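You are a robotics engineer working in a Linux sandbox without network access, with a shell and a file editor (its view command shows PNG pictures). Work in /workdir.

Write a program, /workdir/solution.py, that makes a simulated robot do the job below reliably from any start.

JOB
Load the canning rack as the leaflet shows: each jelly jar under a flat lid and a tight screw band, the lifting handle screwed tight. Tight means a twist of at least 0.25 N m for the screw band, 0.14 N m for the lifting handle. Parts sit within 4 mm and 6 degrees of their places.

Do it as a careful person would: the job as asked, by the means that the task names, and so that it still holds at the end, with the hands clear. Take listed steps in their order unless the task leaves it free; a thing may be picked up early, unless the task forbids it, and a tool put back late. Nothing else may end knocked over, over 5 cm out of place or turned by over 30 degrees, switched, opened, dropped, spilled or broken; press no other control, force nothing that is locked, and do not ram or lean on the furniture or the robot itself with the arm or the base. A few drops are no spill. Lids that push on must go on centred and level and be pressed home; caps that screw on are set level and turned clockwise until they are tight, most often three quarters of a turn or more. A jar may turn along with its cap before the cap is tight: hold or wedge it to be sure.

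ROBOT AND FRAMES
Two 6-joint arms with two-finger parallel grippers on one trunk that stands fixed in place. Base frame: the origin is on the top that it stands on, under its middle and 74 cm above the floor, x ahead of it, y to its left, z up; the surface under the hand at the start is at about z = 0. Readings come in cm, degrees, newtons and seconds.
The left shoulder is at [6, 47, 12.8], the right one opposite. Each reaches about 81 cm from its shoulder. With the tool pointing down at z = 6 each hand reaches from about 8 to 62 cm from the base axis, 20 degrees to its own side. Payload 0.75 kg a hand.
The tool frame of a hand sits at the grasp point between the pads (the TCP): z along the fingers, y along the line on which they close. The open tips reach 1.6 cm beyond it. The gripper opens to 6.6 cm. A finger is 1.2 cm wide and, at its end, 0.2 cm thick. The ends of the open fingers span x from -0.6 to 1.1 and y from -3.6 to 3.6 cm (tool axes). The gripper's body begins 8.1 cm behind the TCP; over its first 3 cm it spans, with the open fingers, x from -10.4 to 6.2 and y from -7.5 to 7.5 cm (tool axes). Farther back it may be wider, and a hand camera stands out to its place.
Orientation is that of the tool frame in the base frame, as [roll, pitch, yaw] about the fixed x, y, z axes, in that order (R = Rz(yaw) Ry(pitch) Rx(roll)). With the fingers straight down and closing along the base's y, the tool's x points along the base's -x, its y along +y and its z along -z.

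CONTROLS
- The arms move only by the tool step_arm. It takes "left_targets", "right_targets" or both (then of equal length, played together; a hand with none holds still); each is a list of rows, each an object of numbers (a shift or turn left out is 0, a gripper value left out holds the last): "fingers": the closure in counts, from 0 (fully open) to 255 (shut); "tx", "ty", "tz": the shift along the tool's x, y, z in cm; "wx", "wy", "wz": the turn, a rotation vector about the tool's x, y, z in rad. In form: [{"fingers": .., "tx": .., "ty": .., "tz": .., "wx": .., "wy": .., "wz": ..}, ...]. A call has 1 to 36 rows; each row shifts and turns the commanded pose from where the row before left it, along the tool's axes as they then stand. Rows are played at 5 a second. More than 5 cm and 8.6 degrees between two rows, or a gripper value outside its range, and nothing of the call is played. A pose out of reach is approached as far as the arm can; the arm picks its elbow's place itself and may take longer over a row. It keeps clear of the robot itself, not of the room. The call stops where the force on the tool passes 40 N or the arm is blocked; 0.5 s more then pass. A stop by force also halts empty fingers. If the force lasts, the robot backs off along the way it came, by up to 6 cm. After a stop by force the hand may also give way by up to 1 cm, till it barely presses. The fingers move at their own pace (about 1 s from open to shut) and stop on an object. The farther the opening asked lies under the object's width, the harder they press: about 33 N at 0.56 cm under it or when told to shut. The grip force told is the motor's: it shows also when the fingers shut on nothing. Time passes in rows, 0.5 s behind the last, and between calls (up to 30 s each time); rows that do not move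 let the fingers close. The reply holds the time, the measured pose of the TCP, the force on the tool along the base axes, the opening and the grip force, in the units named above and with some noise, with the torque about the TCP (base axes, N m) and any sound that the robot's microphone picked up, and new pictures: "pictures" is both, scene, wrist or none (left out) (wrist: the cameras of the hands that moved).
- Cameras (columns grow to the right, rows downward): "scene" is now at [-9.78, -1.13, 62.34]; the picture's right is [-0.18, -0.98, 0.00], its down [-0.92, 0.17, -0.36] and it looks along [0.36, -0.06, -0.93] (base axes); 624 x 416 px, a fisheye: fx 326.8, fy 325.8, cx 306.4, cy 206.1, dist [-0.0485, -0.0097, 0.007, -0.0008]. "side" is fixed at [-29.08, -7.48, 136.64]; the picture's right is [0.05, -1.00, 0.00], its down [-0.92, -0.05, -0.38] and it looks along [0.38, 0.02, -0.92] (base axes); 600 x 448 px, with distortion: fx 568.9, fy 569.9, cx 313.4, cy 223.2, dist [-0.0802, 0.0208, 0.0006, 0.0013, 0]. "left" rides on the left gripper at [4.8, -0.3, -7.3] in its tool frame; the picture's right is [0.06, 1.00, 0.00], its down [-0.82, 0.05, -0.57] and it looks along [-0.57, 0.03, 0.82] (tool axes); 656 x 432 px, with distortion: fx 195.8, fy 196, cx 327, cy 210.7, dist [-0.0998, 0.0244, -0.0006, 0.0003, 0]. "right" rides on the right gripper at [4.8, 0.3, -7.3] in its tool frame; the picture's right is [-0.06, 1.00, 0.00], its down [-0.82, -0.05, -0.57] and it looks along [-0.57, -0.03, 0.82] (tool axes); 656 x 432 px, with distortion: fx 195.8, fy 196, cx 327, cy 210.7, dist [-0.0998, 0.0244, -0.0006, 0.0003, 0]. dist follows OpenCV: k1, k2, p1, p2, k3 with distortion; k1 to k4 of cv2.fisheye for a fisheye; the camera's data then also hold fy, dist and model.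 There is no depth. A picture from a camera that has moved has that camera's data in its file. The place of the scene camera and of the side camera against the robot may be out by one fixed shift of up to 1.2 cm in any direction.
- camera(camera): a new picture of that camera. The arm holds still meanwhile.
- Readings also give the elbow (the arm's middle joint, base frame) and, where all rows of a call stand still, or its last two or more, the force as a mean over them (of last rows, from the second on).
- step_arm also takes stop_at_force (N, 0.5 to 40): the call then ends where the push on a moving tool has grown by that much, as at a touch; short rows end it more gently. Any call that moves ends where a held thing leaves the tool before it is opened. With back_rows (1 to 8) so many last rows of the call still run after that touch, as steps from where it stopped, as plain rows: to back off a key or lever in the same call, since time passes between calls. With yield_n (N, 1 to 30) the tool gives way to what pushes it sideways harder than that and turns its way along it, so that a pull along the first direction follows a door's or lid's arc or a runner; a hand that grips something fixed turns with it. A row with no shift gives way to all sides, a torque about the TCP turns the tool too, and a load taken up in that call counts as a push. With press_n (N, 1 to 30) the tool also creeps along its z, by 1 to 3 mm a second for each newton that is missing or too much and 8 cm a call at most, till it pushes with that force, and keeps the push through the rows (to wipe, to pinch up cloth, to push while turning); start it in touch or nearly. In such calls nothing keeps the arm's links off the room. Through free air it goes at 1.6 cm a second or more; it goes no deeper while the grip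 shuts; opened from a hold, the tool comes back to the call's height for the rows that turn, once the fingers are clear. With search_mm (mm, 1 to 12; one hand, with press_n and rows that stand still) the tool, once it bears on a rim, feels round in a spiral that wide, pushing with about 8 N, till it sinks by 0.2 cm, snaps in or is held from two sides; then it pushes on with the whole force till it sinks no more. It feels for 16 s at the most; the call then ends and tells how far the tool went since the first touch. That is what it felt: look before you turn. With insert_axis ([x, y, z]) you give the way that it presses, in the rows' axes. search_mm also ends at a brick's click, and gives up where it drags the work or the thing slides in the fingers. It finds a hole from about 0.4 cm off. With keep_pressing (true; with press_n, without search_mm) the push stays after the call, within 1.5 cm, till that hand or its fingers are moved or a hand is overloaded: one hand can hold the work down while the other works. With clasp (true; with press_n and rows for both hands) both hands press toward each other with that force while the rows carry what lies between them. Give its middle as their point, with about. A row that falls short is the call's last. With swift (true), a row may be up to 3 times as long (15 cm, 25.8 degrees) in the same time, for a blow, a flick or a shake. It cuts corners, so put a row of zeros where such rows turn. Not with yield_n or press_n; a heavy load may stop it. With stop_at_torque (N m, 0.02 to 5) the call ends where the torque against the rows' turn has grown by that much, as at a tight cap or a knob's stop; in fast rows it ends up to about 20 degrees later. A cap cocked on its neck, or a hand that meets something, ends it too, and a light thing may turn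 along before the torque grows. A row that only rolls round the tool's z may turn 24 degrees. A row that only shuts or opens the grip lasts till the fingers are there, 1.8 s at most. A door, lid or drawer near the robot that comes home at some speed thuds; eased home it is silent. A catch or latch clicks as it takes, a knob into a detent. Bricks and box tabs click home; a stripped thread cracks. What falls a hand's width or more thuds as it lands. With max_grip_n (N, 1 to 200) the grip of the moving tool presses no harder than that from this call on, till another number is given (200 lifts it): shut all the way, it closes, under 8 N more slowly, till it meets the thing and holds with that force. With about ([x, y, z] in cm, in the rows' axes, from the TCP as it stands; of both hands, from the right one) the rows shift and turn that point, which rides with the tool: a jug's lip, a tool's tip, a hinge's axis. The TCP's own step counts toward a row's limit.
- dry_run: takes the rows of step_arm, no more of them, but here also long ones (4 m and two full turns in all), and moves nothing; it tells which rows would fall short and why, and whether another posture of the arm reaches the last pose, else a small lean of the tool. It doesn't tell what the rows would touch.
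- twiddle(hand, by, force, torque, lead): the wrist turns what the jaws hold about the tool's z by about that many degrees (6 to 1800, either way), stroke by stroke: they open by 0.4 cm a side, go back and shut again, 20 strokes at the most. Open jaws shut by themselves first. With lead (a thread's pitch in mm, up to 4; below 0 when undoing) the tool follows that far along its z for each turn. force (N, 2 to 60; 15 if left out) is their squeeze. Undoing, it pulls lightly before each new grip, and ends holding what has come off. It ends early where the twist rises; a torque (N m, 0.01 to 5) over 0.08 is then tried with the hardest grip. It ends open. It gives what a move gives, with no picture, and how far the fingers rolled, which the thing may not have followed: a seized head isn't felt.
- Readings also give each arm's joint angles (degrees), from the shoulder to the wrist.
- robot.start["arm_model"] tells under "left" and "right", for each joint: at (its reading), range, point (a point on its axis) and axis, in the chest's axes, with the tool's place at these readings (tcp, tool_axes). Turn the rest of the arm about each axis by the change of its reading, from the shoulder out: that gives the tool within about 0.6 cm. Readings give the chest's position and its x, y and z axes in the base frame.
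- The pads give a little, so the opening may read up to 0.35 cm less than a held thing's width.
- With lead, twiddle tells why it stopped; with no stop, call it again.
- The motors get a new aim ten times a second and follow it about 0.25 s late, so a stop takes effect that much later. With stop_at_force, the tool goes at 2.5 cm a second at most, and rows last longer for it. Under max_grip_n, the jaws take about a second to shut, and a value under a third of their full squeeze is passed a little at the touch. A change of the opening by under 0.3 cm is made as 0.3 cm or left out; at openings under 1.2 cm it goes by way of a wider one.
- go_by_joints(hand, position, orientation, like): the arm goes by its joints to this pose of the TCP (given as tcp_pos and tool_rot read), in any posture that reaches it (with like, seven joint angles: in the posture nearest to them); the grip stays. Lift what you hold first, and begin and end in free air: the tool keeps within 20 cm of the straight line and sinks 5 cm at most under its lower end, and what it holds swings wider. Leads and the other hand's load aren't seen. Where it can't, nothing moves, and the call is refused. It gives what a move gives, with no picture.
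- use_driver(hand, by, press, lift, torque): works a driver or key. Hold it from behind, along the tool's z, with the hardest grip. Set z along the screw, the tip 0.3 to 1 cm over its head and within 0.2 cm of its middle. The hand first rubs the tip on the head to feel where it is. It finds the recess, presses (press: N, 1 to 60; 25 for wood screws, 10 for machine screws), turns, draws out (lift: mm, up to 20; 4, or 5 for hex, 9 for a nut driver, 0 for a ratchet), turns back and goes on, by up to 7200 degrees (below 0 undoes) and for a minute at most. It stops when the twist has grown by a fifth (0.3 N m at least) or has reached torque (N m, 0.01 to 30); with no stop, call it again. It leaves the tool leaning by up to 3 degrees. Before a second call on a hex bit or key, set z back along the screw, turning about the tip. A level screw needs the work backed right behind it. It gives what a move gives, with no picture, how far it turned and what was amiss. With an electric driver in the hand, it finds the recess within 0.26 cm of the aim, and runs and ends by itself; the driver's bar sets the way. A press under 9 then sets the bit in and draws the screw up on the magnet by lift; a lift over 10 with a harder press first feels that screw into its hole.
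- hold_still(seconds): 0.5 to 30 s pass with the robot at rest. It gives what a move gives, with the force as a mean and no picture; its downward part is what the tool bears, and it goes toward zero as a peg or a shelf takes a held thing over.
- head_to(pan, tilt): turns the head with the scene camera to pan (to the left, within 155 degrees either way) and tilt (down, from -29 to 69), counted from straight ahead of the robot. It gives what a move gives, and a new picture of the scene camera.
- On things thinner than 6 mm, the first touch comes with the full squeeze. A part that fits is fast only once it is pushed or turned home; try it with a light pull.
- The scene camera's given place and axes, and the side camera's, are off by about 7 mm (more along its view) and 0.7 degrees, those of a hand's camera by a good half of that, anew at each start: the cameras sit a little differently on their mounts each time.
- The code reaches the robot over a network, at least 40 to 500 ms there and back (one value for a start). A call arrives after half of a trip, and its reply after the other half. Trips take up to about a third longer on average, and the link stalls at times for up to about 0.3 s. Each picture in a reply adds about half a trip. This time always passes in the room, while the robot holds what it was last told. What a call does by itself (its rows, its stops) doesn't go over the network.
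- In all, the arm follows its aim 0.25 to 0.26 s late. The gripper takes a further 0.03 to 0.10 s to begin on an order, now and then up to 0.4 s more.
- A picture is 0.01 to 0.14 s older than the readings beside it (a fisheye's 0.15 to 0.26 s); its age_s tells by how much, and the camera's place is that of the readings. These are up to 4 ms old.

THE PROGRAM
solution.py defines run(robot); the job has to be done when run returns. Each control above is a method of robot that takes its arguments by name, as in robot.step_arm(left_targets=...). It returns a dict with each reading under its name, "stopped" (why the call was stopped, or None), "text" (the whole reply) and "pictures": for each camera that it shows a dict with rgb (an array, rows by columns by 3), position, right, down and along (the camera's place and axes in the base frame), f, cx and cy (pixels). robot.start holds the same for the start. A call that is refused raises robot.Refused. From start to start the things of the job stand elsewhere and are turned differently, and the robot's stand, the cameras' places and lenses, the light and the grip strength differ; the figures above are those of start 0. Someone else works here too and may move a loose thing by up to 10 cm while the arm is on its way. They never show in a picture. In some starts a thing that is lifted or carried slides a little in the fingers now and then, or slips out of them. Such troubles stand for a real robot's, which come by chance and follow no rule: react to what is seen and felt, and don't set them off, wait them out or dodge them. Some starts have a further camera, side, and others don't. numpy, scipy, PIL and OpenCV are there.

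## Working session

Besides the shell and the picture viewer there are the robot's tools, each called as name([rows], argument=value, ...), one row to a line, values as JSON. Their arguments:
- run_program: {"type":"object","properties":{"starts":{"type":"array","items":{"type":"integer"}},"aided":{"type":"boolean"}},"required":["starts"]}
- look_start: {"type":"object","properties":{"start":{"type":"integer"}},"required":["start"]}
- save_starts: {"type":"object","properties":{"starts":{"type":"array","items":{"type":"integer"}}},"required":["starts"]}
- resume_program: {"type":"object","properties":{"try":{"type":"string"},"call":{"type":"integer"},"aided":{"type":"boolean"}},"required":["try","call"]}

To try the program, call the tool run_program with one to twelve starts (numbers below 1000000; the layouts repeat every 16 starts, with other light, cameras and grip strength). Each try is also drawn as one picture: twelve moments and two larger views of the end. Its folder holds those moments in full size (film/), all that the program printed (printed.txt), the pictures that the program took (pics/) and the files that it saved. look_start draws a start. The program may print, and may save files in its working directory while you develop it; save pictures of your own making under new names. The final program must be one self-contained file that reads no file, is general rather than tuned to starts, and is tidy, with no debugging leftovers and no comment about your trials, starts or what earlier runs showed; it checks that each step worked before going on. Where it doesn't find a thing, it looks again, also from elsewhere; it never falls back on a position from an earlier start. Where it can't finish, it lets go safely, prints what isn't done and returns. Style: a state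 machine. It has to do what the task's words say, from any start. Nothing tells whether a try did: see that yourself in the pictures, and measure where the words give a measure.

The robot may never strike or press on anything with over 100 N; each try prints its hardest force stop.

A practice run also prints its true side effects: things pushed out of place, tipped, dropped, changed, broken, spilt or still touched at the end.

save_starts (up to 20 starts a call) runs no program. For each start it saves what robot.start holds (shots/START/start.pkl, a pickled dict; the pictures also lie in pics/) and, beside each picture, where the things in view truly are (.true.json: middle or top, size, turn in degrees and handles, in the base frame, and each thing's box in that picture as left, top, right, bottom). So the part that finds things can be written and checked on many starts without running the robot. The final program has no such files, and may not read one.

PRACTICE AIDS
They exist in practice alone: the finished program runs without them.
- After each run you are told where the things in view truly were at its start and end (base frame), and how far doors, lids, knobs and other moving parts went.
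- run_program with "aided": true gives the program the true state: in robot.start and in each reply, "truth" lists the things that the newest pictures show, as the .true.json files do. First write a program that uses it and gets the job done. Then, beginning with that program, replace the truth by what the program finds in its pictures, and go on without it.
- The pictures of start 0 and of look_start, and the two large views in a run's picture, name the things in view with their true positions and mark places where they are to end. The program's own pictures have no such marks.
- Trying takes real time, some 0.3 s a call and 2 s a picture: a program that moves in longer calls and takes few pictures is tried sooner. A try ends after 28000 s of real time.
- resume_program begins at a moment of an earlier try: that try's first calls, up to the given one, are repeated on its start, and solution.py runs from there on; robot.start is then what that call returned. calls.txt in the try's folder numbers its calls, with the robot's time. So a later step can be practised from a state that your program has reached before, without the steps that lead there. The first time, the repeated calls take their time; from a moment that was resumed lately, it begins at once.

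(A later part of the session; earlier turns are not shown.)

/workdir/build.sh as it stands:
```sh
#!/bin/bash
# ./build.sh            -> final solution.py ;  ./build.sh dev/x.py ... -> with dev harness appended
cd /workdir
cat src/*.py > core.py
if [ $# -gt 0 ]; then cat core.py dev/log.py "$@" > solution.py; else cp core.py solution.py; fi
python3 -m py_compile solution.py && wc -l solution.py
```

```bash
cd /workdir; ./build.sh; cat src/f_job.py
```

```text
2232 solution.py


# ---------------------------------------------------------------- the job

class Job:
    """The state machine: each state is a method that returns the next state."""

    def __init__(self, robot):
        self.robot = robot
        self.calibration = Calibration()
        self.arms = [Arm(robot, side, self.calibration) for side in ("left", "right")]
        self.room = Room(self.calibration, self.arms)
        self.calibrated, self.tight, self.rounds = set(), set(), Counter()
        self.arm = self.thing = self.number = self.unchecked = self.last_seen = None
        self.troubles = self.fumbles = self.searches = self.progress = self.idle = 0
        self.state = self.survey

    def step(self):
        try:
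            self.state = self.state()
        except Exception as trouble:
            print(f"{self.state.__name__}: {trouble}")
            self.troubles, self.idle = self.troubles + 1, self.idle + 3
            self.room.mishaps += [arm.model.tool(arm.goal) for arm in self.arms]
            if self.thing is not None:
                self.room.upset.add(self.thing.kind)
                self.last_seen = self.arm.p if self.arm.load is None else self.arm.load.carried(self.arm.p, self.arm.R).middle
            self.state = self.recover
        self.idle += 1
        if len(self.room.racked) + len(self.tight) > self.progress:
            self.progress, self.idle, self.searches = len(self.room.racked) + len(self.tight), 0, 0
            self.room.mishaps.clear()
        if self.state and self.idle > PATIENCE:
            self.state = self.give_up

    # ------------------------------------------------------------ getting about

    def other(self, arm):
        return self.arms[arm is self.arms[0]]

    def nearest(self, point):
        return min(self.arms, key=lambda arm: gap(arm.shoulder, point))

    def cruising_height(self, arm):
        depth = TIP if arm.load is None else max(TIP, -(outline_of(arm.load) @ arm.R[2]).min())
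        return self.room.ceiling() + 1.5 + depth

    def room_along(self, arm, path):
        other, poses = self.other(arm), [arm.model.tool(q) for q in path]
        tree = cKDTree(arm_shape(other, other.p, other.R))
        between = min(tree.query(arm_shape(arm, *pose), distance_upper_bound=5)[0].min() for pose in poses)
        return min(self.room.clearance(arm, poses, load=arm.load), between - 1)

    def detours(self, arm, p, R):
        """Ways to a pose by way of a higher one nearer the shoulder."""
        ends = (arm.p, arm.R), (p, R)
        bearings = [share * arm.bearing(end) for share in (1, 0.7) for end in (p, arm.p)]
        for radius, height, bearing, (end, turned) in product((35, 27, 20), (26, 36), bearings, ends):
            way = arm.swing(arm.polar(bearing, radius, height), rot_z(bearing - arm.bearing(end)) @ turned)
            if np.all(way[-1] > JOINT_LOW - 0.05) and np.all(way[-1] < JOINT_HIGH + 0.05):
                yield way + arm.swing(p, R, way[-1])

    def clearest(self, arm, ways, p, R):
        """The first of some ways to a pose, or of the detours, that has room enough, or else the one with the most."""
        best = -0.5, None
        for way in chain(ways, self.detours(arm, p, R)):
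            room = self.room_along(arm, way)
            if room > min(1.4, self.room_along(arm, way[:1] + way[-1:]) - 0.3) and room > 0:
                return way
            best = max(best, (room, way), key=lambda option: option[0])
        if best[1] is None:
            raise Trouble(f"the {arm.side} hand finds no clear way")
        return best[1]

    def rise(self, arm, height):
        above = at_height(arm.p, height)
        if arm.p[2] < height - 0.5:
            arm.move(above, arm.eased(above, arm.R))

    def travel(self, arm, p, R):
        """Takes a hand that points down up, over everything and down to a pose."""
        height = self.cruising_height(arm)
        self.rise(arm, height)
        over = at_height(p, max(p[2], height))
        R_over, detour = arm.eased(over, R), []
        for end, turned in ((arm.p, arm.R), (over, R)):
            point = arm.polar(arm.bearing(end), 30, max(end[2], 16))
            detour += arm.arc(point, turned, detour[-1] if detour else None)
        path = self.clearest(arm, [arm.arc(over, R_over), detour + arm.arc(over, R_over, detour[-1])], over, R_over)
        arm.follow(path + (arm.line(p, arm.eased(p, R), 1.5, path[-1]) if p[2] < over[2] else []))

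    def swing(self, arm, p, R):
        """Changes between upright and slanting poses."""
        arm.follow(self.clearest(arm, [arm.swing(p, R)], p, R))

    def park(self, arm):
        p, R = arm.polar(0, 28, 22), facing(0)
        if lean(-arm.R[:, 2]) > 42 * DEG or abs(arm.q[3]) > 60 * DEG:
            self.rise(arm, 16)
            self.swing(arm, p, R)
        elif np.linalg.norm(arm.p - p) > 2 or angle_between(arm.R, R) > 10 * DEG:
            self.travel(arm, p, R)

    def take_over(self, arm):
        self.park(self.other(arm))
        self.arm = arm
        return arm

    def withdraw(self, arm, distance, opening=FULL_OPENING):
        """Opens the hand and draws it back along its fingers."""
        arm.release(opening)
        arm.move(arm.p - distance * arm.R[:, 2], arm.R, step=0.8)

    # ------------------------------------------------------------ looking

    def scan(self, point):
        """Looks with the nearest hand for parts round a point of the table."""
        arm = self.take_over(self.nearest(point))
        bearing, radius = arm.bearing(point), gap(point, arm.shoulder)
        for reach in (radius - 8, radius - 18, radius - 28):
            p, R = arm.polar(bearing, np.clip(reach, 24, 48), 21), facing(bearing, 25 * DEG * (radius < 28))
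            if self.room.clearance(arm, [(p, R)], load=arm.load) > 1.5:
                self.travel(arm, p, R)
                return self.room.refresh(arm.look(), point)
        return []

    def look_round(self, kind, point):
        """Looks at a place from all sides for parts of a kind, however they lie."""
        arm, views = self.take_over(self.nearest(point)), []
        height, inward = max(14, self.cruising_height(arm)), towards(heading_of([28, 0, 0] - point))
        for turn in np.arange(150, -151, -60) * DEG * np.sign(wrap(arm.heading - arm.bearing(arm.p)) + 1e-9):
            way = towards(arm.bearing(point) + turn)
            for stand in (point - 3 * way + shift * inward for shift in (0, 3, 6, 10)):
                bearing, radius = arm.bearing(stand), gap(stand, arm.shoulder)
                p = arm.polar(bearing, np.clip(radius, 23.5 - 2.5 * np.cos(turn), 57), height)
                R = facing(bearing + np.clip(wrap(heading_of(point + way - p) - bearing), -160 * DEG, 160 * DEG))
                if self.room.clearance(arm, [(p, arm.eased(p, R))], load=arm.load) > 1:
                    self.travel(arm, p, R)
                    views.append(arm.look())
                    break
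        if len(views) > 1:
            self.room.examine(views, kind, point, 0.05 * min(self.searches, 3))

    def hints(self, kind):
        """Places where a missing part may be, the likeliest first."""
        rack = self.calibration.rack
        yield from self.room.suspects(kind)
        if kind in self.room.upset:
            yield from [self.last_seen] if self.last_seen is not None else []
            yield from [rack] + [rack + 8 * towards(self.calibration.rack_turn + turn * DEG) for turn in range(0, 360, 60)]
        for y in (0, 20, 40, 60, -20, -40, -60):
            for x in (2, 21, 40, 56):
                if kind in self.room.missing() and all(gap((x, y), arm.shoulder) > 12 for arm in self.arms):
                    self.scan(np.array([x, y, 0.0]))
                    yield from self.room.suspects(kind)

    def spot_again(self, arm, thing):
        """Measures a loose part where it was last seen; None if it is no longer there."""
        seen = self.room.refresh(arm.look(), thing.middle)
        return next((other for other in seen if other.kind is thing.kind and gap(other.middle, thing.middle) < 4), None)

    def view_place(self, arm, number):
        """Looks at a place of the rack from its outer side, so that nothing held hides it; also tells if the rack was seen."""
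        def awkwardness(heading):
            beside = at_height(target + 4.5 * towards(heading), height)
            return 3 * (not arm.reaches(beside, facing(heading))) - min(gap(beside, self.calibration.rack), 10)

        target, height = self.room.place(number), self.cruising_height(arm) + 1.5
        for heading in sorted(arm.bearing(target) + np.array([160, -160, 120, -120, 80, -80, 40, -40, 0]) * DEG, key=awkwardness)[:6]:
            p, R = at_height(self.room.place(number) + 4.5 * towards(heading), height), facing(heading)
            if self.room.clearance(arm, [(p, arm.eased(p, R))], load=arm.load) > 1:
                self.travel(arm, p, R)
                view = arm.look()
                self.calibration.loosen_rack(0.15, 0.5 * DEG)
                yield view, arm.check_rack(view)

    def see_part(self, arm, kind, number):
        """Measures a part in the rack and notes where it is; None if it isn't there."""
        for tries, (view, _) in enumerate(islice(self.view_place(arm, number), 3)):
            guess = Thing(kind, at_height(self.room.place(number), (TOUCH_Z[kind] + SEAT_Z[kind]) / 2))
            thing = measure(view, guess, spread=1.0 + 0.6 * tries)
            if thing is not None and (kind is LID or gap(thing.p, guess.p) < 0.7):
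                self.room.record(number, thing)
                return thing
        return None

    def see_load(self, arm, view):
        if not arm.still_holds():
            raise Trouble(f"the {arm.load.kind.name} has left the fingers")
        arm.load = measure_held(view, arm.load, arm.p, arm.R)

    # ------------------------------------------------------------ gripping and setting down

    def grip(self, arm, kind, p, R, width, slack=0.5):
        """Lines the hand up with a grip, goes in along the fingers and closes them."""
        arm.settle(p - R[:, 2] * ((p - arm.p) @ R[:, 2]), R, across=0.12, along=0.5)
        if arm.creep(p, R, R[:, 2], step=0.6) > slack:
            raise Trouble(f"the fingers met something at the {kind.name}")
        arm.close_on(kind, width)

    def lift(self, arm, thing):
        """Takes up a part that has just been gripped, and so drawn between the fingers."""
        load = thing.relative(arm.p, arm.R)
        crosswise = abs(load.axis[1]) < 0.7
        arm.load = posed_at(load.kind, load.middle * [1, 0, 1], unit(load.axis * [crosswise, not crosswise, crosswise]))
        self.fumbles = 0
        arm.move(arm.p + 2 * UP, arm.R, step=0.7)

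    def set_down(self, arm, point, heading, entry):
        """Lowers the load onto point, lined up from the height entry on; if it catches, a little to either side."""
        self.travel(arm, *pose_for(arm.load, at_height(point, entry + 1.5), heading))
        for aim in [point, *(point + 0.2 * CIRCLE[[0, 6, 3, 9]])]:
            if arm.load.kind is not LID:
                self.see_load(arm, arm.look())
            p, R = pose_for(arm.load, at_height(aim, entry + 0.5), heading)
            arm.move(p, R, step=0.5)
            arm.settle(p, R)
            if arm.creep(*pose_for(arm.load, aim - 0.1 * UP, heading), -UP, step=0.45) < 0.5:
                return
            arm.move(p + UP, R, step=0.5)
        raise Trouble(f"the {arm.load.kind.name} does not come down")

    def let_go(self, arm, kind):
        self.withdraw(arm, kind.height - kind.grip + TIP + 1)

    def wind_back(self, arm, kind, axis):
        """Grips a part that is being screwed on anew, crosswise to the last grip so as to centre it."""
        arm.release(min(kind.width + 1.5, FULL_OPENING))
        for roll in (270 * DEG, 0):
            arm.settle(at_height(axis, SEAT_Z[kind] + kind.grip + 0.2), facing(arm.heading), across=0.17, along=0.25)
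            if roll:
                arm.relax()
                arm.roll_to(max(arm.aim[5] - roll, JOINT_LOW[5]))
        arm.close_on(kind, kind.width)

    # ------------------------------------------------------------ states: taking stock

    def survey(self):
        """Finds the rack, the loose parts and what else stands about, with the arms out of the way."""
        for arm in sorted(self.arms, key=lambda arm: -arm.sign * arm.p[1]):
            self.park(arm)
        scene = View(self.robot.head_to(pan=(0, 12, -12)[self.troubles % 3], tilt=62)["pictures"]["scene"])
        rack, ready = find_rack(scene), len(self.calibrated) == 2
        if rack is None and not ready:
            raise Trouble("the rack is not to be seen")
        if rack is not None and gap(rack, self.calibration.rack) > 4:
            self.calibration.put_rack(rack)
        elif rack is not None and ready:
            scene.p += self.calibration.rack - rack
        self.room.survey(scene)
        if not ready:
            return self.calibrate
        return self.search if self.room.missing() else self.choose

    def calibrate(self):
        """Lets each hand look at the rack's holes and at its own fingers."""
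        for arm in sorted(set(self.arms) - self.calibrated, key=lambda arm: gap(arm.shoulder, self.calibration.rack)):
            self.take_over(arm)
            views, sightings = [], 0
            for short, aside, z, turn, pitch in CALIBRATION_POSES:
                rack = self.calibration.rack
                bearing = arm.bearing(rack)
                p = arm.polar(bearing, min(gap(rack, arm.shoulder), 52) - short, z) + aside * towards(bearing + np.pi / 2)
                self.travel(arm, p, facing(bearing + turn * DEG, pitch * DEG))
                views.append(arm.look())
                sightings += arm.check_rack(views[-1])
                if sightings >= 4 and arm.model.add_fingers(views, arm.opening):
                    self.calibrated.add(arm)
                    break
            else:
                raise Trouble(f"the {arm.side} hand does not see the rack well")
        return self.survey

    def search(self):
        """Looks with the hand cameras for the parts that the survey has missed."""
        for kind in self.room.missing():
            tried = []
            for point in self.hints(kind):
                if kind in self.room.missing() and all(gap(point, other) > 4 for other in tried):
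                    tried.append(point)
                    self.look_round(kind, point)
        if self.room.missing():
            self.searches += 1
            self.room.upset.update(self.room.missing())
            self.room.phantoms.clear()
        return self.choose

    def inspect(self):
        """Checks the place of the rack that was last worked on."""
        kind, number = self.unchecked
        holder = next((arm for arm in self.arms if arm.load is not None), None)
        seen = self.see_part(self.take_over(holder or self.nearest(self.room.place(number))), kind, number)
< truncated lines 294-337 >
...room.place(number), TOUCH_Z[kind]))
        able = [arm for arm in self.arms if self.room.can_grip(arm, target)]
        return able or [self.nearest(target.p)]

    def assign(self, kind):
        """Pairs a loose part with an empty place, so that few parts have to change hands."""
        things, empty = self.room.loose(kind), self.room.empty(kind)
        if not things:
            raise Trouble(f"no {kind.name} is to be seen")
        things = [thing for thing in things if thing.astray] or things
        takers = [[arm for arm in self.arms if self.room.can_grip(arm, thing, spare=0)] for thing in things]
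        setters = [self.setters(kind, number) for number in empty]
        cost = np.array([[gap(thing.p, self.calibration.rack) + (0 if set(take) & set(put) else 100 if take else 1000)
                          for put in setters] for thing, take in zip(things, takers)])
        pairs = zip(*linear_sum_assignment(cost))
        row, column = min(pairs, key=lambda pair: cost[pair] - 150 * (len(takers[pair[0]]) == 2))
        self.thing, self.number = things[row], empty[column]
        able = takers[row] or [arm for arm in self.arms if self.room.plan_grip(arm, self.thing)]
        if self.thing.looks < 2 and (self.thing.astray or not able or kind in self.room.upset):
            return self.examine
        if self.thing.astray or not able:
            return self.fetch_anyhow
        place = self.room.place(self.number)
        self.take_over(min(able, key=lambda arm: (arm not in setters[column], gap(arm.shoulder, place))))
        return self.fetch

    def examine(self):
        """Finds out exactly how the chosen part lies."""
        self.look_round(self.thing.kind, self.thing.middle)
        return self.lost_sight(self.thing)

    def lost_sight(self, thing):
        """The state to go on with after a part was not found where it was thought to be."""
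        if thing in self.room.things:
            self.room.things.remove(thing)
            self.room.phantoms.append(thing)
            self.room.mishaps.append((self.arm.p, self.arm.R))
        return self.survey if self.room.missing() else self.choose

    # ------------------------------------------------------------ states: carrying

    def fetch(self):
        """Picks up the chosen part, after seeing it twice in the same place."""
        arm, thing, liked = self.arm, self.thing, 0.0
        for looks in range(6):
            pose = self.room.plan_grip(arm, thing, liked) if not thing.astray else None
            if pose is None:
                return self.choose
            entry, liked = entry_of(thing.kind, *pose), wrap(heading_of(-pose[1][:, 0]) - arm.bearing(thing.p))
            if looks > 1 and gap(entry, arm.p) < 0.8 and angle_between(pose[1], arm.R) < 5 * DEG:
                break
            height = entry[2] if looks else max(entry[2] + 2, self.cruising_height(arm))
            self.travel(arm, at_height(entry, height), pose[1])
            before, thing = thing, self.spot_again(arm, thing)
            if thing is None:
                return self.lost_sight(before)
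        else:
            raise Trouble(f"the hand does not get over the {thing.kind.name}")
        self.room.things.remove(thing)
        self.grip(arm, thing.kind, *pose, thing.kind.width)
        self.lift(arm, thing)
        arm.load.p[2] += max(TIP - arm.load.p[2], 0) * (thing.kind is LID)
        return self.deliver

    def deliver(self):
        """Decides where the held part goes."""
        arm, kind = self.arm, self.arm.load.kind
        if self.number not in self.room.empty(kind):
            self.number = self.room.empty(kind)[0]
        if lean(-arm.load.axis) > 32 * DEG:
            return self.lay_down
        askew = lean(-arm.load.axis) > (4 if kind in SCREWED else 12) * DEG
        early = any(self.room.empty(other) for other in LEAFLET_ORDER[:LEAFLET_ORDER.index(kind)])
        if askew or early or self.fumbles > 1 or arm not in self.setters(kind, self.number):
            return self.relay
        return self.put_in_rack

    def taker(self, arm):
        """The hand that is to rack the part that arm holds."""
        return arm if arm in self.setters(arm.load.kind, self.number) else self.other(arm)

    def relay(self):
        """Sets the part down where the hand that is to rack it can take it straight from above."""
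        arm, kind = self.arm, self.arm.load.kind
        plan = self.room.plan_relay(arm, self.taker(arm))
        if plan is None:
            raise Trouble(f"there is no room to pass the {kind.name} on")
        spot, heading = plan
        self.set_down(arm, spot.p, heading, 0.3)
        self.room.things.append(spot)
        self.let_go(arm, kind)
        return self.choose

    def put_in_rack(self):
        """Sets the held part on its place in the rack, after a fresh look at that place."""
        arm, kind, number = self.arm, self.arm.load.kind, self.number
        below = BELOW.get(kind)
        for view, rack_seen in self.view_place(arm, number):
            self.see_load(arm, view)
            seen = below and measure(view, self.room.part(below, number))
            if seen or (rack_seen and not below):
                break
        else:
            self.unchecked = below and (below, number)
            raise Trouble(f"the place for the {kind.name} is not to be seen")
        point = at_height(seen.p if below else self.room.place(number), TOUCH_Z[kind])
        if below:
            self.room.record(number, seen)
        if kind is BAND and rack_seen:
            point = (point + at_height(self.room.part(JAR, number).p, TOUCH_Z[kind])) / 2
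        liked = 160 * DEG if kind in SCREWED else wrap(arm.heading - arm.bearing(point))
        plan = self.room.plan_heading(arm, arm.load, point, liked, spare=-0.5)
        if plan is None:
            raise Trouble(f"the place for the {kind.name} is out of reach")
        self.unchecked = kind, number
        self.set_down(arm, point, plan[1], {JAR: CUP_Z, HANDLE: STUD_Z}.get(kind, TOUCH_Z[LID] + 0.3))
        self.room.record(number, Thing(kind, point))
        arm.load = None
        if kind in SCREWED:
            return self.screw_band if kind is BAND else self.screw_handle
        self.let_go(arm, kind)
        return self.choose

    def fetch_anyhow(self):
        """Picks up a part that is astray or hard to get at, after seeing that it is still there."""
        thing = self.thing
        plan = self.room.plan_any_grip(thing)
        if plan is None:
            thing.looks = 1
            raise Trouble(f"the {thing.kind.name} cannot be gripped where it is")
        arm, p, R, width = plan
        above, entry = approach(thing, p, R)
        self.rise(self.take_over(arm), 17)
        self.swing(arm, above, arm.eased(above, R))
        arm.set_fingers(opening_for(width))
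        arm.move(entry, R, step=1.0)
        seen = shifted(self.room.screen(arm.look()), thing, spread=0.5)
        if seen.score < 0.35:
            arm.release()
            self.park(arm)
            return self.lost_sight(thing)
        self.room.things.remove(thing)
        shift = (seen.p - thing.p) * (seen.score > 0.7)
        self.grip(arm, thing.kind, p + shift, R, width, slack=0.7)
        self.lift(arm, thing.moved(thing.middle + shift, thing.axis))
        return self.lay_down

    def lay_down(self):
        """Lays the held part on a free spot as upright as the hand allows, to be taken from above after that."""
        arm = self.arm
        plan = self.room.plan_laying(arm, self.taker(arm)) or self.room.plan_laying(arm, arm)
        if plan is None:
            raise Trouble(f"there is no room to lay the {arm.load.kind.name} down")
        (spot, heading), tilt = plan, laying(arm.load)[0]
        p, R = laid(arm.load, spot.p, heading)
        self.rise(arm, 17)
        self.swing(arm, p + 9 * UP, R)
        arm.move(p + 3 * UP, R)
        if arm.load.kind is HANDLE and not tilt:
            self.see_load(arm, arm.look())
            p, R = laid(arm.load, spot.p, heading)
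        arm.move(p + 1.2 * UP, R)
        arm.settle(p + 1.2 * UP, R, across=0.15)
        arm.creep(p - 0.5 * UP * (tilt not in TOPPLING), R, -UP, step=0.3)
        spot.astray = tilt > 0
        self.room.things.append(spot)
        self.room.mishaps += [(p, R)] * (tilt >= 90)
        self.withdraw(arm, 6)
        self.park(arm)
        return self.choose

    # ------------------------------------------------------------ states: screwing

    def take_hold(self):
        """Grips a band or the handle in the rack again, with the wrist wound back."""
        arm, kind = self.take_over(self.nearest(self.thing.p)), self.thing.kind
        self.unchecked = kind, self.number
        plan = self.room.plan_heading(arm, hold_of(kind), self.thing.p, liked=160 * DEG, spare=-0.5)
        if plan is None:
            raise Trouble(f"the {kind.name} in the rack cannot be gripped")
        p, R = pose_for(hold_of(kind), self.thing.p, plan[1])
        self.travel(arm, entry_of(kind, p, R), R)
        self.grip(arm, kind, p, R, kind.width)
        return self.screw_band if kind is BAND else self.screw_handle

    def screw_band(self):
        """Runs a band down its thread with one hand, pressing so that the jar does not turn along."""
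        arm, axis = self.arm, self.room.part(BAND, self.number).p
        self.rounds[self.number] += 1
        for stroke in range(3):
            if stroke:
                self.wind_back(arm, BAND, axis)
            for roll in np.linspace(arm.aim[5], JOINT_HIGH[5], 4)[1:]:
                arm.screw(axis, roll, 7.0)
        self.withdraw(arm, 2.5)
        return self.choose

    def tighten_band(self):
        """One hand holds the jar while the other twists its band tight."""
        number = self.number
        self.unchecked = BAND, number
        band = self.see_part(self.take_over(self.nearest(self.room.place(number))), BAND, number)
        plan = band and self.room.plan_two_hands(band.p)
        if plan is None:
            raise Trouble("there is no way to hold the jar and its band")
        (holder, *hold), (turner, heading, elevation) = plan
        point, slips = at_height(band.p, TURN_Z), 0
        self.park(self.arm)
        self.reach_in(holder, JAR, *side_pose(at_height(band.p, HOLD_Z), *hold))
        self.reach_in(turner, BAND, *side_pose(point, heading + SWEEP, elevation))
        for sweeps in range(MAX_SWEEPS):
            if sweeps:
                turner.release()
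                turner.follow([turner.model.joints(*side_pose(point, heading + turn, elevation)) for turn in (0, SWEEP)])
                self.grip(turner, BAND, *side_pose(point, heading + SWEEP, elevation), BAND.width)
            held, turned = self.twist_against(holder, turner, point, heading, elevation)
            slips += held + turned > 0.8 * (HOLDER_TWIST + TURNER_TWIST)
            if (held > HOLDER_TWIST and turned > TURNER_TWIST) or slips == 3:
                self.tight.add((BAND, number))
                break
        for arm in (turner, holder):
            self.withdraw(arm, 6)
            self.park(arm)
        if (BAND, number) not in self.tight:
            raise Trouble("the band does not get tight")
        return self.choose

    def reach_in(self, arm, kind, p, R):
        high, behind, near, _ = way_in(p, R)
        self.swing(arm, *high)
        arm.move(*behind)
        arm.move(*near, step=1.0)
        self.grip(arm, kind, p, R, kind.width)

    def twist_against(self, holder, turner, point, heading, elevation):
        """One short sweep of the turning hand; the greatest twists that the two hands then feel against each other."""
        twists = []
        for turn in np.linspace(SWEEP, -SWEEP, 5)[1:]:
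            holder.read(turner.follow([turner.model.joints(*side_pose(point, heading + turn, elevation))], 2, free=False))
            twists.append((-holder.twist, turner.twist))
            if -holder.twist > HOLDER_TWIST and turner.twist > TURNER_TWIST:
                return twists[-1]
        return max(twists, key=sum)

    def screw_handle(self):
        """Screws the handle onto the stud till the twist rises, then pressing so that the rack does not turn along."""
        arm, axis, stiff = self.arm, self.room.place(STUD), 0
        for _ in range(MAX_HANDLE_STEPS):
            slid = arm.p[2] < SEAT_Z[HANDLE] + HANDLE.grip - 0.7
            if slid or arm.aim[5] > JOINT_HIGH[5] - 3 * DEG:
                self.wind_back(arm, HANDLE, axis)
            roll = min(arm.aim[5] + (7 if stiff else 14) * DEG, JOINT_HIGH[5])
            arm.screw(axis, roll, (FIRM_PRESS + stiff) * arm.squeeze / FULL_SQUEEZE if stiff else LIGHT_PRESS)
            stiff = stiff + 1 if arm.twist > 0.6 * HANDLE_TWIST else 0
            if arm.twist > HANDLE_TWIST or (stiff > 3 and arm.twist > 0.75 * HANDLE_TWIST):
                self.tight.add((HANDLE, STUD))
                self.withdraw(arm, 3.5)
                return self.choose
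            if stiff > 5:
                break
        raise Trouble("the handle does not get tight")

    # ------------------------------------------------------------ states: ending, well or not

    def recover(self):
        """Frees the hands that carry nothing, then starts again from a fresh look at the table."""
        for arm in sorted(self.arms, key=lambda arm: -arm.p[2]):
            arm.relax()
            if arm.load is not None and arm.still_holds():
                self.fumbles += 1
            elif arm.p[2] < self.room.ceiling() + TIP + 1 or arm.opening < FULL_OPENING - 0.3:
                self.withdraw(arm, 6 if lean(-arm.R[:, 2]) > 12 * DEG else 3)
                self.park(arm)
        return self.survey

    def finish(self):
        for arm in self.arms:
            self.park(arm)
        print("The rack is loaded.")

    def give_up(self):
        """Sets down what is held, clears the hands and tells what is left to do."""
        for arm in self.arms:
            for step in (self.set_aside, self.clear_hand):
                try:
                    step(arm)
                except Exception as trouble:
                    print(f"give_up: {trouble}")
        for kind in LEAFLET_ORDER:
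            if self.room.empty(kind) or self.slack(kind):
                print(f"Not done: {kind.name}s: {len(self.room.empty(kind))} not in place, {len(self.slack(kind))} not tight.")

    def set_aside(self, arm):
        """Lowers a load, as it is held, onto a free spot of the table."""
        for spot in self.room.free_spots(arm.load.kind, [arm])[:1] if arm.load else ():
            self.park(arm)
            R = facing(arm.bearing(spot.p))
            p = at_height(spot.p, -(outline_of(arm.load) @ R[2]).min())
            self.travel(arm, p + 1.5 * UP, R)
            arm.creep(p - 0.3 * UP, R, -UP, step=0.4)

    def clear_hand(self, arm):
        self.withdraw(arm, 4)
        self.park(arm)


def run(robot):
    job = Job(robot)
    while job.state:
        job.step()
```

run_program(starts=[300,301,302,303,304,305,306,307], aided=false)

```text
start 300: the program ran to its end; ended at 1680 s after 946 calls; force stops 0; side effects: none; picture: runs/026_start300/film.png
truly, at the start (base frame, cm): canning rack middle [25.9, -8.9, 1.7], turned -93.0 degrees; homemade jelly jar middle [24.2, 8.0, 3.3], turned -163.0 degrees; flat lid middle [23.1, -28.5, 1.7], turned -93.0 degrees; homemade jelly jar middle [-0.3, 23.2, 3.3], turned -145.0 degrees; flat lid middle [22.7, -36.5, 1.7], turned -93.0 degrees; homemade jelly jar middle [41.4, 29.9, 3.3], turned -175.0 degrees; flat lid middle [22.4, -44.5, 1.7], turned -93.0 degrees; homemade jelly jar middle [38.1, 15.5, 3.3], turned -118.0 degrees; flat lid middle [22.0, -52.5, 1.7], turned -93.0 degrees; screw band middle [15.3, 7.0, 0.7], turned 95.0 degrees; screw band middle [6.5, -29.3, 0.7], turned -167.0 degrees; screw band middle [7.4, -10.4, 0.7], turned -7.0 degrees; screw band middle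 [39.3, -31.4, 0.7], turned 66.0 degrees; lifting handle middle [25.2, 20.6, 1.5], turned 154.0 degrees; lid board middle [22.6, -40.5, 0.7], turned -93.0 degrees
truly, at the end (base frame, cm): canning rack middle [26.1, -8.9, 1.7], turned -93.0 degrees; homemade jelly jar middle [30.5, -13.8, 4.0], turned 75.0 degrees; flat lid middle [21.9, -4.2, 7.3], turned -55.0 degrees; homemade jelly jar middle [21.8, -4.2, 4.0], turned 9.0 degrees; flat lid middle [30.9, -4.8, 7.3], turned -138.0 degrees; homemade jelly jar middle [30.9, -4.7, 4.0], turned 122.0 degrees; flat lid middle [21.3, -13.3, 7.3], turned 51.0 degrees; homemade jelly jar middle [21.3, -13.3, 4.0], turned 50.0 degrees; flat lid middle [30.5, -13.8, 7.3], turned 174.0 degrees; screw band middle [21.3, -13.3, 7.0], turned 88.0 degrees; screw band middle [30.5, -13.8, 7.0], turned 164.0 degrees; screw band middle [21.8, -4.2, 7.0], turned 106.0 degrees; screw band middle [30.9, -4.7, 7.0], turned 84.0 degrees; lifting handle middle [26.1, -8.9, 7.7], turned 167.0 degrees; lid board middle [22.6, -40.5, 0.7], turned -93.0 degrees
The rack is loaded.

start 301: the program ran to its end; ended at 1794 s after 904 calls; force stops 0; side effects: none; picture: runs/026_start301/film.png
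truly, at the start (base frame, cm): canning rack middle [29.4, -5.5, 1.7], turned -83.0 degrees; homemade jelly jar middle [10.3, -5.4, 3.3], turned 93.0 degrees; flat lid middle [24.9, -21.7, 1.7], turned -87.0 degrees; homemade jelly jar middle [32.2, 37.5, 3.3], turned -166.0 degrees; flat lid middle [25.3, -29.7, 1.7], turned -87.0 degrees; homemade jelly jar middle [37.1, 14.0, 3.3], turned 46.0 degrees; flat lid middle [25.7, -37.7, 1.7], turned -87.0 degrees; homemade jelly jar middle [10.4, 21.8, 3.3], turned -104.0 degrees; flat lid middle [26.0, -45.7, 1.7], turned -87.0 degrees; screw band middle [37.4, -38.3, 0.7], turned -13.0 degrees; screw band middle [2.7, -30.5, 0.7], turned 86.0 degrees; screw band middle [39.1, -23.6, 0.7], turned 159.0 degrees; screw band middle [7.3, -20.7, 0.7], turned -71.0 degrees; lifting handle middle [34.8, 25.5, 1.5], turned 123.0 degrees; lid board middle [25.5, -33.7, 0.7], turned -87.0 degrees; leaflet middle [62.5, -14.7, 13.3], turned -82.0 degrees
truly, at the end (base frame, cm): canning rack middle [29.5, -5.5, 1.7], turned -83.0 degrees; homemade jelly jar middle [25.5, -10.6, 4.0], turned 146.0 degrees; flat lid middle [25.5, -10.7, 7.3], turned -4.0 degrees; homemade jelly jar middle [34.7, -9.6, 4.0], turned 63.0 degrees; flat lid middle [33.3, -0.6, 7.3], turned -129.0 degrees; homemade jelly jar middle [24.3, -1.7, 4.0], turned 175.0 degrees; flat lid middle [24.3, -1.6, 7.3], turned -30.0 degrees; homemade jelly jar middle [33.4, -0.5, 4.0], turned -20.0 degrees; flat lid middle [34.6, -9.6, 7.3], turned -114.0 degrees; screw band middle [33.4, -0.5, 7.0], turned 43.0 degrees; screw band middle [34.7, -9.6, 7.0], turned 76.0 degrees; screw band middle [24.3, -1.7, 7.0], turned -157.0 degrees; screw band middle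 [25.5, -10.6, 7.0], turned -87.0 degrees; lifting handle middle [13.6, -0.5, 5.7], turned 64.0 degrees; lid board middle [25.5, -33.7, 0.7], turned -87.0 degrees
Not done: handles: 1 not in place, 1 not tight.

start 302: the program ran to its end; ended at 2137 s after 1253 calls; force stops 0; side effects: none; picture: runs/026_start302/film.png
truly, at the start (base frame, cm): canning rack middle [30.3, 0.5, 1.7], turned -88.0 degrees; homemade jelly jar middle [33.2, 16.7, 3.3], turned 7.0 degrees; flat lid middle [41.1, -15.1, 1.7], turned -83.0 degrees; homemade jelly jar middle [25.2, 41.9, 3.3], turned 30.0 degrees; flat lid middle [42.0, -23.0, 1.7], turned -83.0 degrees; homemade jelly jar middle [39.0, 31.9, 3.3], turned 69.0 degrees; flat lid middle [43.0, -30.9, 1.7], turned -83.0 degrees; homemade jelly jar middle [24.9, 27.1, 3.3], turned -144.0 degrees; flat lid middle [43.9, -38.9, 1.7], turned -83.0 degrees; screw band middle [15.3, 2.5, 0.7], turned 95.0 degrees; screw band middle [28.0, -50.4, 0.7], turned -178.0 degrees; screw band middle [19.5, -46.1, 0.7], turned 178.0 degrees; screw band middle [22.4, -19.8, 0.7], turned -92.0 degrees; lifting handle middle [3.1, 19.9, 1.5], turned -42.0 degrees; lid board middle [42.5, -27.0, 0.7], turned -83.0 degrees; leaflet middle [61.5, 3.6, 13.3], turned -95.0 degrees
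truly, at the end (base frame, cm): canning rack middle [30.3, 0.5, 1.7], turned -89.0 degrees; homemade jelly jar middle [25.6, 5.0, 4.0], turned 141.0 degrees; flat lid middle [25.8, -4.1, 7.3], turned 50.0 degrees; homemade jelly jar middle [35.0, -3.9, 4.0], turned 177.0 degrees; flat lid middle [25.7, 5.0, 7.3], turned 101.0 degrees; homemade jelly jar middle [25.8, -4.1, 4.0], turned -178.0 degrees; flat lid middle [35.1, -3.9, 7.3], turned 144.0 degrees; homemade jelly jar middle [34.7, 5.2, 4.0], turned -34.0 degrees; flat lid middle [34.7, 5.2, 7.3], turned 130.0 degrees; screw band middle [34.7, 5.2, 7.0], turned 84.0 degrees; screw band middle [35.0, -3.9, 7.0], turned -101.0 degrees; screw band middle [25.6, 5.0, 7.0], turned 147.0 degrees; screw band middle [25.8, -4.1, 7.0], turned -69.0 degrees; lifting handle middle [30.3, 0.5, 7.7], turned -163.0 degrees; lid board middle [42.5, -27.0, 0.7], turned -83.0 degrees
The rack is loaded.

start 303: the program ran to its end; ended at 2170 s after 1113 calls; force stops 0; side effects: none; picture: runs/026_start303/film.png
truly, at the start (base frame, cm): canning rack middle [28.8, 5.0, 1.7], turned -90.0 degrees; homemade jelly jar middle [10.7, 1.9, 3.3], turned -19.0 degrees; flat lid middle [30.8, -12.7, 1.7], turned -91.0 degrees; homemade jelly jar middle [38.7, 22.2, 3.3], turned -56.0 degrees; flat lid middle [30.6, -20.7, 1.7], turned -91.0 degrees; homemade jelly jar middle [19.4, 21.1, 3.3], turned 4.0 degrees; flat lid middle [30.5, -28.7, 1.7], turned -91.0 degrees; homemade jelly jar middle [14.5, 30.0, 3.3], turned 67.0 degrees; flat lid middle [30.3, -36.7, 1.7], turned -91.0 degrees; screw band middle [6.9, -16.5, 0.7], turned 104.0 degrees; screw band middle [39.8, -11.9, 0.7], turned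 -132.0 degrees; screw band middle [9.6, -28.3, 0.7], turned 100.0 degrees; screw band middle [21.3, -38.8, 0.7], turned 32.0 degrees; lifting handle middle [34.5, 34.1, 1.5], turned 125.0 degrees; lid board middle [30.6, -24.7, 0.7], turned -91.0 degrees; leaflet middle [57.3, 5.7, 13.3], turned -96.0 degrees
truly, at the end (base frame, cm): canning rack middle [35.8, 2.5, 1.7], turned -90.0 degrees; homemade jelly jar middle [40.5, -1.9, 4.0], turned 67.0 degrees; flat lid middle [31.2, 7.1, 7.3], turned 42.0 degrees; homemade jelly jar middle [31.1, 7.1, 4.0], turned 90.0 degrees; flat lid middle [40.5, -1.9, 7.3], turned 48.0 degrees; homemade jelly jar middle [31.3, -2.1, 4.0], turned -145.0 degrees; flat lid middle [40.3, 7.1, 7.3], turned 7.0 degrees; homemade jelly jar middle [40.3, 7.1, 4.0], turned 128.0 degrees; flat lid middle [31.4, -2.1, 7.3], turned 38.0 degrees; screw band middle [31.1, 7.1, 7.0], turned 140.0 degrees; screw band middle [40.3, 7.1, 7.0], turned -143.0 degrees; screw band middle [31.3, -2.1, 7.0], turned 80.0 degrees; screw band middle [40.5, -1.9, 7.0], turned 95.0 degrees; lifting handle middle [35.8, 2.5, 7.7], turned 63.0 degrees; lid board middle [30.6, -24.7, 0.7], turned -91.0 degrees
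put_in_rack: the place for the band is out of reach
put_in_rack: the place for the band is out of reach
The rack is loaded.

start 304: the program ran to its end; ended at 2573 s after 1305 calls; force stops 0; side effects: none; picture: runs/026_start304/film.png
truly, at the start (base frame, cm): canning rack middle [28.8, 0.0, 1.7], turned -90.0 degrees; homemade jelly jar middle [23.5, 41.8, 3.3], turned 177.0 degrees; flat lid middle [31.1, -15.4, 1.7], turned -91.0 degrees; homemade jelly jar middle [18.1, 31.9, 3.3], turned 58.0 degrees; flat lid middle [30.9, -23.4, 1.7], turned -91.0 degrees; homemade jelly jar middle [23.1, 17.6, 3.3], turned -145.0 degrees; flat lid middle [30.7, -31.4, 1.7], turned -91.0 degrees; homemade jelly jar middle [35.4, 18.2, 3.3], turned 0.0 degrees; flat lid middle [30.5, -39.4, 1.7], turned -91.0 degrees; screw band middle [40.0, -19.7, 0.7], turned 70.0 degrees; screw band middle [0.4, -23.9, 0.7], turned -41.0 degrees; screw band middle [16.0, -16.5, 0.7], turned -64.0 degrees; screw band middle [20.3, -47.8, 0.7], turned 54.0 degrees; lifting handle middle [12.0, 5.2, 1.5], turned -96.0 degrees; lid board middle [30.8, -27.4, 0.7], turned -91.0 degrees; leaflet middle [59.4, 3.2, 13.3], turned -84.0 degrees
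truly, at the end (base frame, cm): canning rack middle [28.8, 0.2, 1.7], turned -91.0 degrees; homemade jelly jar middle [33.2, -4.3, 4.0], turned 133.0 degrees; flat lid middle [33.2, -4.3, 7.3], turned 91.0 degrees; homemade jelly jar middle [24.0, -4.2, 4.0], turned -160.0 degrees; flat lid middle [24.0, -4.2, 7.3], turned 33.0 degrees; homemade jelly jar middle [24.2, 5.0, 4.0], turned -145.0 degrees; flat lid middle [24.3, 5.0, 7.3], turned -129.0 degrees; homemade jelly jar middle [33.5, 4.8, 4.0], turned 84.0 degrees; flat lid middle [33.5, 4.8, 7.3], turned 67.0 degrees; screw band middle [24.2, 5.0, 7.0], turned 42.0 degrees; screw band middle [33.2, -4.3, 7.0], turned -80.0 degrees; screw band middle [24.0, -4.2, 7.0], turned -63.0 degrees; screw band middle [33.5, 4.8, 7.0], turned -28.0 degrees; lifting handle middle [28.8, 0.2, 7.7], turned 18.0 degrees; lid board middle [30.8, -27.4, 0.7], turned -91.0 degrees
relay: the left hand was stopped: stopped in row 5 (left hand): the held thing left the tool; the commanded pose is now the measured one
put_in_rack: the right hand was stopped: stopped in row 10 (right hand): the held thing left the tool; the commanded pose is now the measured one
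screw_band: the fingers did not get the band
fetch: the left hand was stopped: stopped in row 3 (left hand): the held thing left the tool; the commanded pose is now the measured one
screw_handle: the fingers did not get the handle
inspect: the handle is not in its place
The rack is loaded.

start 305: the program ran to its end; ended at 1648 s after 1048 calls; force stops 0; side effects: none; picture: runs/026_start305/film.png
truly, at the start (base frame, cm): canning rack middle [35.0, 10.7, 1.7], turned 93.0 degrees; homemade jelly jar middle [31.5, 31.8, 3.3], turned 176.0 degrees; flat lid middle [26.6, -6.2, 1.7], turned -83.0 degrees; homemade jelly jar middle [21.7, 33.0, 3.3], turned -121.0 degrees; flat lid middle [27.6, -14.1, 1.7], turned -83.0 degrees; homemade jelly jar middle [43.9, 45.4, 3.3], turned 57.0 degrees; flat lid middle [28.6, -22.0, 1.7], turned -83.0 degrees; homemade jelly jar middle [17.6, 15.1, 3.3], turned -122.0 degrees; flat lid middle [29.6, -30.0, 1.7], turned -83.0 degrees; screw band middle [14.6, 0.9, 0.7], turned 115.0 degrees; screw band middle [18.5, -15.8, 0.7], turned -13.0 degrees; screw band middle [41.9, -9.8, 0.7], turned 74.0 degrees; screw band middle [2.8, -24.6, 0.7], turned 47.0 degrees; lifting handle middle [16.8, 26.5, 1.5], turned -63.0 degrees; lid board middle [28.1, -18.1, 0.7], turned -83.0 degrees; leaflet middle [62.8, 6.2, 13.3], turned -103.0 degrees
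truly, at the end (base frame, cm): canning rack middle [35.1, 10.5, 1.7], turned 93.0 degrees; homemade jelly jar middle [30.7, 5.8, 4.0], turned 28.0 degrees; flat lid middle [30.8, 5.7, 7.3], turned 151.0 degrees; homemade jelly jar middle [30.2, 14.9, 4.0], turned 23.0 degrees; flat lid middle [40.0, 6.2, 7.3], turned -80.0 degrees; homemade jelly jar middle [39.9, 6.2, 4.0], turned 115.0 degrees; flat lid middle [30.2, 14.8, 7.3], turned -74.0 degrees; homemade jelly jar middle [39.4, 15.3, 4.0], turned 37.0 degrees; flat lid middle [39.4, 15.3, 7.3], turned -53.0 degrees; screw band middle [39.4, 15.3, 7.0], turned 157.0 degrees; screw band middle [30.7, 5.8, 7.0], turned 68.0 degrees; screw band middle [39.9, 6.2, 7.0], turned 36.0 degrees; screw band middle [30.2, 14.9, 7.0], turned 56.0 degrees; lifting handle middle [35.1, 10.5, 7.7], turned 125.0 degrees; lid board middle [28.2, -18.4, 0.7], turned -83.0 degrees
put_in_rack: the left hand was stopped: stopped in row 5 (left hand): the held thing left the tool; the commanded pose is now the measured one
The rack is loaded.

start 306: the program ran to its end; ended at 1628 s after 1018 calls; force stops 0; side effects: none; picture: runs/026_start306/film.png
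truly, at the start (base frame, cm): canning rack middle [31.6, -8.4, 1.7], turned -91.0 degrees; homemade jelly jar middle [24.5, 7.2, 3.3], turned -114.0 degrees; flat lid middle [30.0, -25.9, 1.7], turned -90.0 degrees; homemade jelly jar middle [4.0, 9.4, 3.3], turned -108.0 degrees; flat lid middle [30.1, -33.9, 1.7], turned -90.0 degrees; homemade jelly jar middle [23.4, 24.1, 3.3], turned -113.0 degrees; flat lid middle [30.1, -41.9, 1.7], turned -90.0 degrees; homemade jelly jar middle [10.3, 32.6, 3.3], turned 177.0 degrees; flat lid middle [30.1, -49.9, 1.7], turned -90.0 degrees; screw band middle [20.8, -24.3, 0.7], turned -79.0 degrees; screw band middle [3.3, -13.5, 0.7], turned -18.0 degrees; screw band middle [38.3, -57.9, 0.7], turned 81.0 degrees; screw band middle [21.6, -39.3, 0.7], turned -5.0 degrees; lifting handle middle [43.3, 17.4, 1.5], turned 82.0 degrees; lid board middle [30.1, -37.9, 0.7], turned -90.0 degrees; leaflet middle [59.1, -22.4, 13.3], turned -95.0 degrees
truly, at the end (base frame, cm): canning rack middle [31.7, -8.4, 1.7], turned -91.0 degrees; homemade jelly jar middle [27.2, -3.6, 4.0], turned -14.0 degrees; flat lid middle [26.9, -13.0, 7.3], turned -20.0 degrees; homemade jelly jar middle [36.2, -13.1, 4.0], turned 43.0 degrees; flat lid middle [36.4, -4.0, 7.3], turned -176.0 degrees; homemade jelly jar middle [26.9, -13.0, 4.0], turned -90.0 degrees; flat lid middle [27.2, -3.6, 7.3], turned -25.0 degrees; homemade jelly jar middle [36.3, -4.0, 4.0], turned -43.0 degrees; flat lid middle [36.2, -13.1, 7.3], turned 177.0 degrees; screw band middle [27.2, -3.6, 7.0], turned -65.0 degrees; screw band middle [26.9, -13.0, 7.0], turned -107.0 degrees; screw band middle [36.2, -13.1, 7.0], turned 160.0 degrees; screw band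 middle [36.3, -4.0, 7.0], turned 65.0 degrees; lifting handle middle [31.7, -8.4, 7.7], turned -176.0 degrees; lid board middle [30.1, -37.9, 0.7], turned -90.0 degrees; leaflet middle [59.1, -22.4, 13.3], turned -95.0 degrees
The rack is loaded.

start 307: the program ran to its end; ended at 1677 s after 1071 calls; force stops 0; side effects: none; picture: runs/026_start307/film.png
truly, at the start (base frame, cm): canning rack middle [30.6, 1.9, 1.7], turned -78.0 degrees; homemade jelly jar middle [12.2, 15.8, 3.3], turned 10.0 degrees; flat lid middle [28.2, -15.5, 1.7], turned -88.0 degrees; homemade jelly jar middle [19.4, 37.9, 3.3], turned 17.0 degrees; flat lid middle [28.5, -23.5, 1.7], turned -88.0 degrees; homemade jelly jar middle [21.7, 20.5, 3.3], turned -50.0 degrees; flat lid middle [28.7, -31.5, 1.7], turned -88.0 degrees; homemade jelly jar middle [39.1, 28.8, 3.3], turned 115.0 degrees; flat lid middle [28.9, -39.5, 1.7], turned -88.0 degrees; screw band middle [10.6, -0.9, 0.7], turned -11.0 degrees; screw band middle [43.1, -31.0, 0.7], turned -29.0 degrees; screw band middle [16.8, -33.7, 0.7], turned -102.0 degrees; screw band middle [17.7, -18.0, 0.7], turned 162.0 degrees; lifting handle middle [14.3, 30.5, 1.5], turned 174.0 degrees; lid board middle [28.6, -27.5, 0.7], turned -88.0 degrees; leaflet middle [60.9, 4.0, 13.3], turned -99.0 degrees
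truly, at the end (base frame, cm): canning rack middle [30.9, 1.9, 1.7], turned -78.0 degrees; homemade jelly jar middle [34.4, 7.3, 4.0], turned 142.0 degrees; flat lid middle [25.5, 5.4, 7.3], turned 142.0 degrees; homemade jelly jar middle [27.3, -3.7, 4.0], turned 96.0 degrees; flat lid middle [27.3, -3.7, 7.3], turned 26.0 degrees; homemade jelly jar middle [25.4, 5.4, 4.0], turned 74.0 degrees; flat lid middle [36.3, -1.7, 7.3], turned -156.0 degrees; homemade jelly jar middle [36.3, -1.7, 4.0], turned -60.0 degrees; flat lid middle [34.5, 7.2, 7.3], turned 137.0 degrees; screw band middle [34.4, 7.3, 7.0], turned -11.0 degrees; screw band middle [27.3, -3.7, 7.0], turned 13.0 degrees; screw band middle [25.4, 5.4, 7.0], turned -83.0 degrees; screw band middle [36.3, -1.7, 7.0], turned 165.0 degrees; lifting handle middle [30.9, 1.9, 7.7], turned -144.0 degrees; lid board middle [28.6, -27.5, 0.7], turned -88.0 degrees
The rack is loaded.
```

```bash
cd /workdir
ls runs/026_start301 runs/026_start301/pics | head -50; ls runs/026_start301/pics | wc -l; cat runs/026_start301/printed.txt; tail -150 runs/026_start301/calls.txt | cut -c1-200
```

```text
runs/026_start301:
calls.txt
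film
film.png
pics
printed.txt
solution.py

runs/026_start301/pics:
000_left.json
000_left.png
000_right.json
000_right.png
000_scene.json
000_scene.png
000_side.json
000_side.png
004_scene.json
004_scene.png
006_right.json
006_right.png
009_right.json
009_right.png
011_right.json
011_right.png
014_right.json
014_right.png
018_left.json
018_left.png
021_left.json
021_left.png
023_left.json
023_left.png
026_left.json
026_left.png
029_scene.json
029_scene.png
031_right.json
031_right.png
034_right.json
034_right.png
050_right.json
050_right.png
052_right.json
052_right.png
068_right.json
068_right.png
072_left.json
072_left.png
075_left.json
356
Not done: handles: 1 not in place, 1 not tight.
755 1383.3 s step_arm
756 1384.1 s step_arm
757 1388.7 s step_arm
758 1389.8 s head_to
759 1394.6 s step_arm
760 1395.5 s step_arm
761 1400.0 s step_arm
762 1401.1 s head_to
763 1406.0 s step_arm
764 1406.8 s step_arm
765 1411.4 s step_arm
766 1412.5 s head_to
767 1417.3 s step_arm
768 1418.2 s step_arm
769 1422.8 s step_arm
770 1423.9 s head_to
771 1428.7 s step_arm
772 1429.5 s step_arm
773 1434.1 s step_arm
774 1435.2 s head_to
775 1440.0 s step_arm
776 1440.8 s step_arm
777 1445.4 s step_arm
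778 1446.5 s head_to
779 1451.3 s step_arm
780 1452.1 s step_arm
781 1456.8 s step_arm
782 1457.8 s head_to
783 1462.7 s step_arm
784 1463.5 s step_arm
785 1468.1 s step_arm
786 1469.2 s head_to
787 1474.0 s step_arm
788 1474.8 s step_arm
789 1479.5 s step_arm
790 1480.6 s head_to
791 1485.4 s step_arm
792 1486.2 s step_arm
793 1490.9 s step_arm
794 1492.0 s head_to
795 1496.8 s step_arm
796 1497.7 s step_arm
797 1502.2 s step_arm
798 1503.3 s head_to
799 1508.1 s step_arm
800 1508.9 s step_arm
801 1513.5 s step_arm
802 1514.6 s head_to
803 1519.4 s step_arm
804 1520.2 s step_arm
805 1524.8 s step_arm
806 1525.9 s head_to
807 1530.7 s step_arm
808 1531.5 s step_arm
809 1536.2 s step_arm
810 1537.3 s head_to
811 1542.1 s step_arm
812 1542.9 s step_arm
813 1547.5 s step_arm
814 1548.6 s head_to
815 1553.4 s step_arm
816 1554.2 s step_arm
817 1558.8 s step_arm
818 1559.9 s head_to
819 1564.7 s step_arm
820 1565.5 s step_arm
821 1570.2 s step_arm
822 1571.2 s head_to
823 1576.0 s step_arm
824 1576.8 s step_arm
825 1581.4 s step_arm
826 1582.5 s head_to
827 1587.2 s step_arm
828 1588.1 s step_arm
829 1592.6 s step_arm
830 1593.7 s head_to
831 1598.5 s step_arm
832 1599.3 s step_arm
833 1604.0 s step_arm
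834 1605.1 s head_to
835 1609.9 s step_arm
836 1610.7 s step_arm
837 1615.3 s step_arm
838 1616.4 s head_to
839 1621.2 s step_arm
840 1622.0 s step_arm
841 1626.6 s step_arm
842 1627.7 s head_to
843 1632.5 s step_arm
844 1633.3 s step_arm
845 1638.1 s step_arm
846 1639.2 s head_to
847 1644.0 s step_arm
848 1644.8 s step_arm
849 1649.5 s step_arm
850 1650.6 s head_to
851 1655.4 s step_arm
852 1656.2 s step_arm
853 1660.8 s step_arm
854 1661.9 s head_to
855 1666.7 s step_arm
856 1667.5 s step_arm
857 1672.2 s step_arm
858 1673.2 s head_to
859 1678.1 s step_arm
860 1678.9 s step_arm
861 1683.5 s step_arm
862 1684.6 s head_to
863 1689.4 s step_arm
864 1690.2 s step_arm
865 1694.8 s step_arm
866 1695.9 s head_to
867 1700.8 s step_arm
868 1701.6 s step_arm
869 1706.2 s step_arm
870 1707.3 s head_to
871 1712.2 s step_arm
872 1713.0 s step_arm
873 1717.7 s step_arm
874 1718.8 s head_to
875 1723.7 s step_arm
876 1724.5 s step_arm
877 1729.0 s step_arm
878 1730.2 s head_to
879 1735.0 s step_arm
880 1735.8 s step_arm
881 1740.5 s step_arm
882 1741.6 s head_to
883 1746.4 s step_arm
884 1747.2 s step_arm
885 1751.8 s step_arm
886 1752.9 s head_to
887 1757.8 s step_arm
888 1758.6 s step_arm
889 1763.1 s step_arm
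890 1764.2 s head_to
891 1769.0 s step_arm
892 1769.8 s step_arm
893 1774.4 s step_arm
894 1775.5 s head_to
895 1780.5 s step_arm
896 1781.3 s step_arm
897 1782.4 s step_arm
898 1783.4 s step_arm
899 1785.2 s step_arm
900 1786.4 s step_arm
901 1787.2 s step_arm
902 1788.2 s step_arm
903 1790.0 s step_arm
904 1794.2 s step_arm
```

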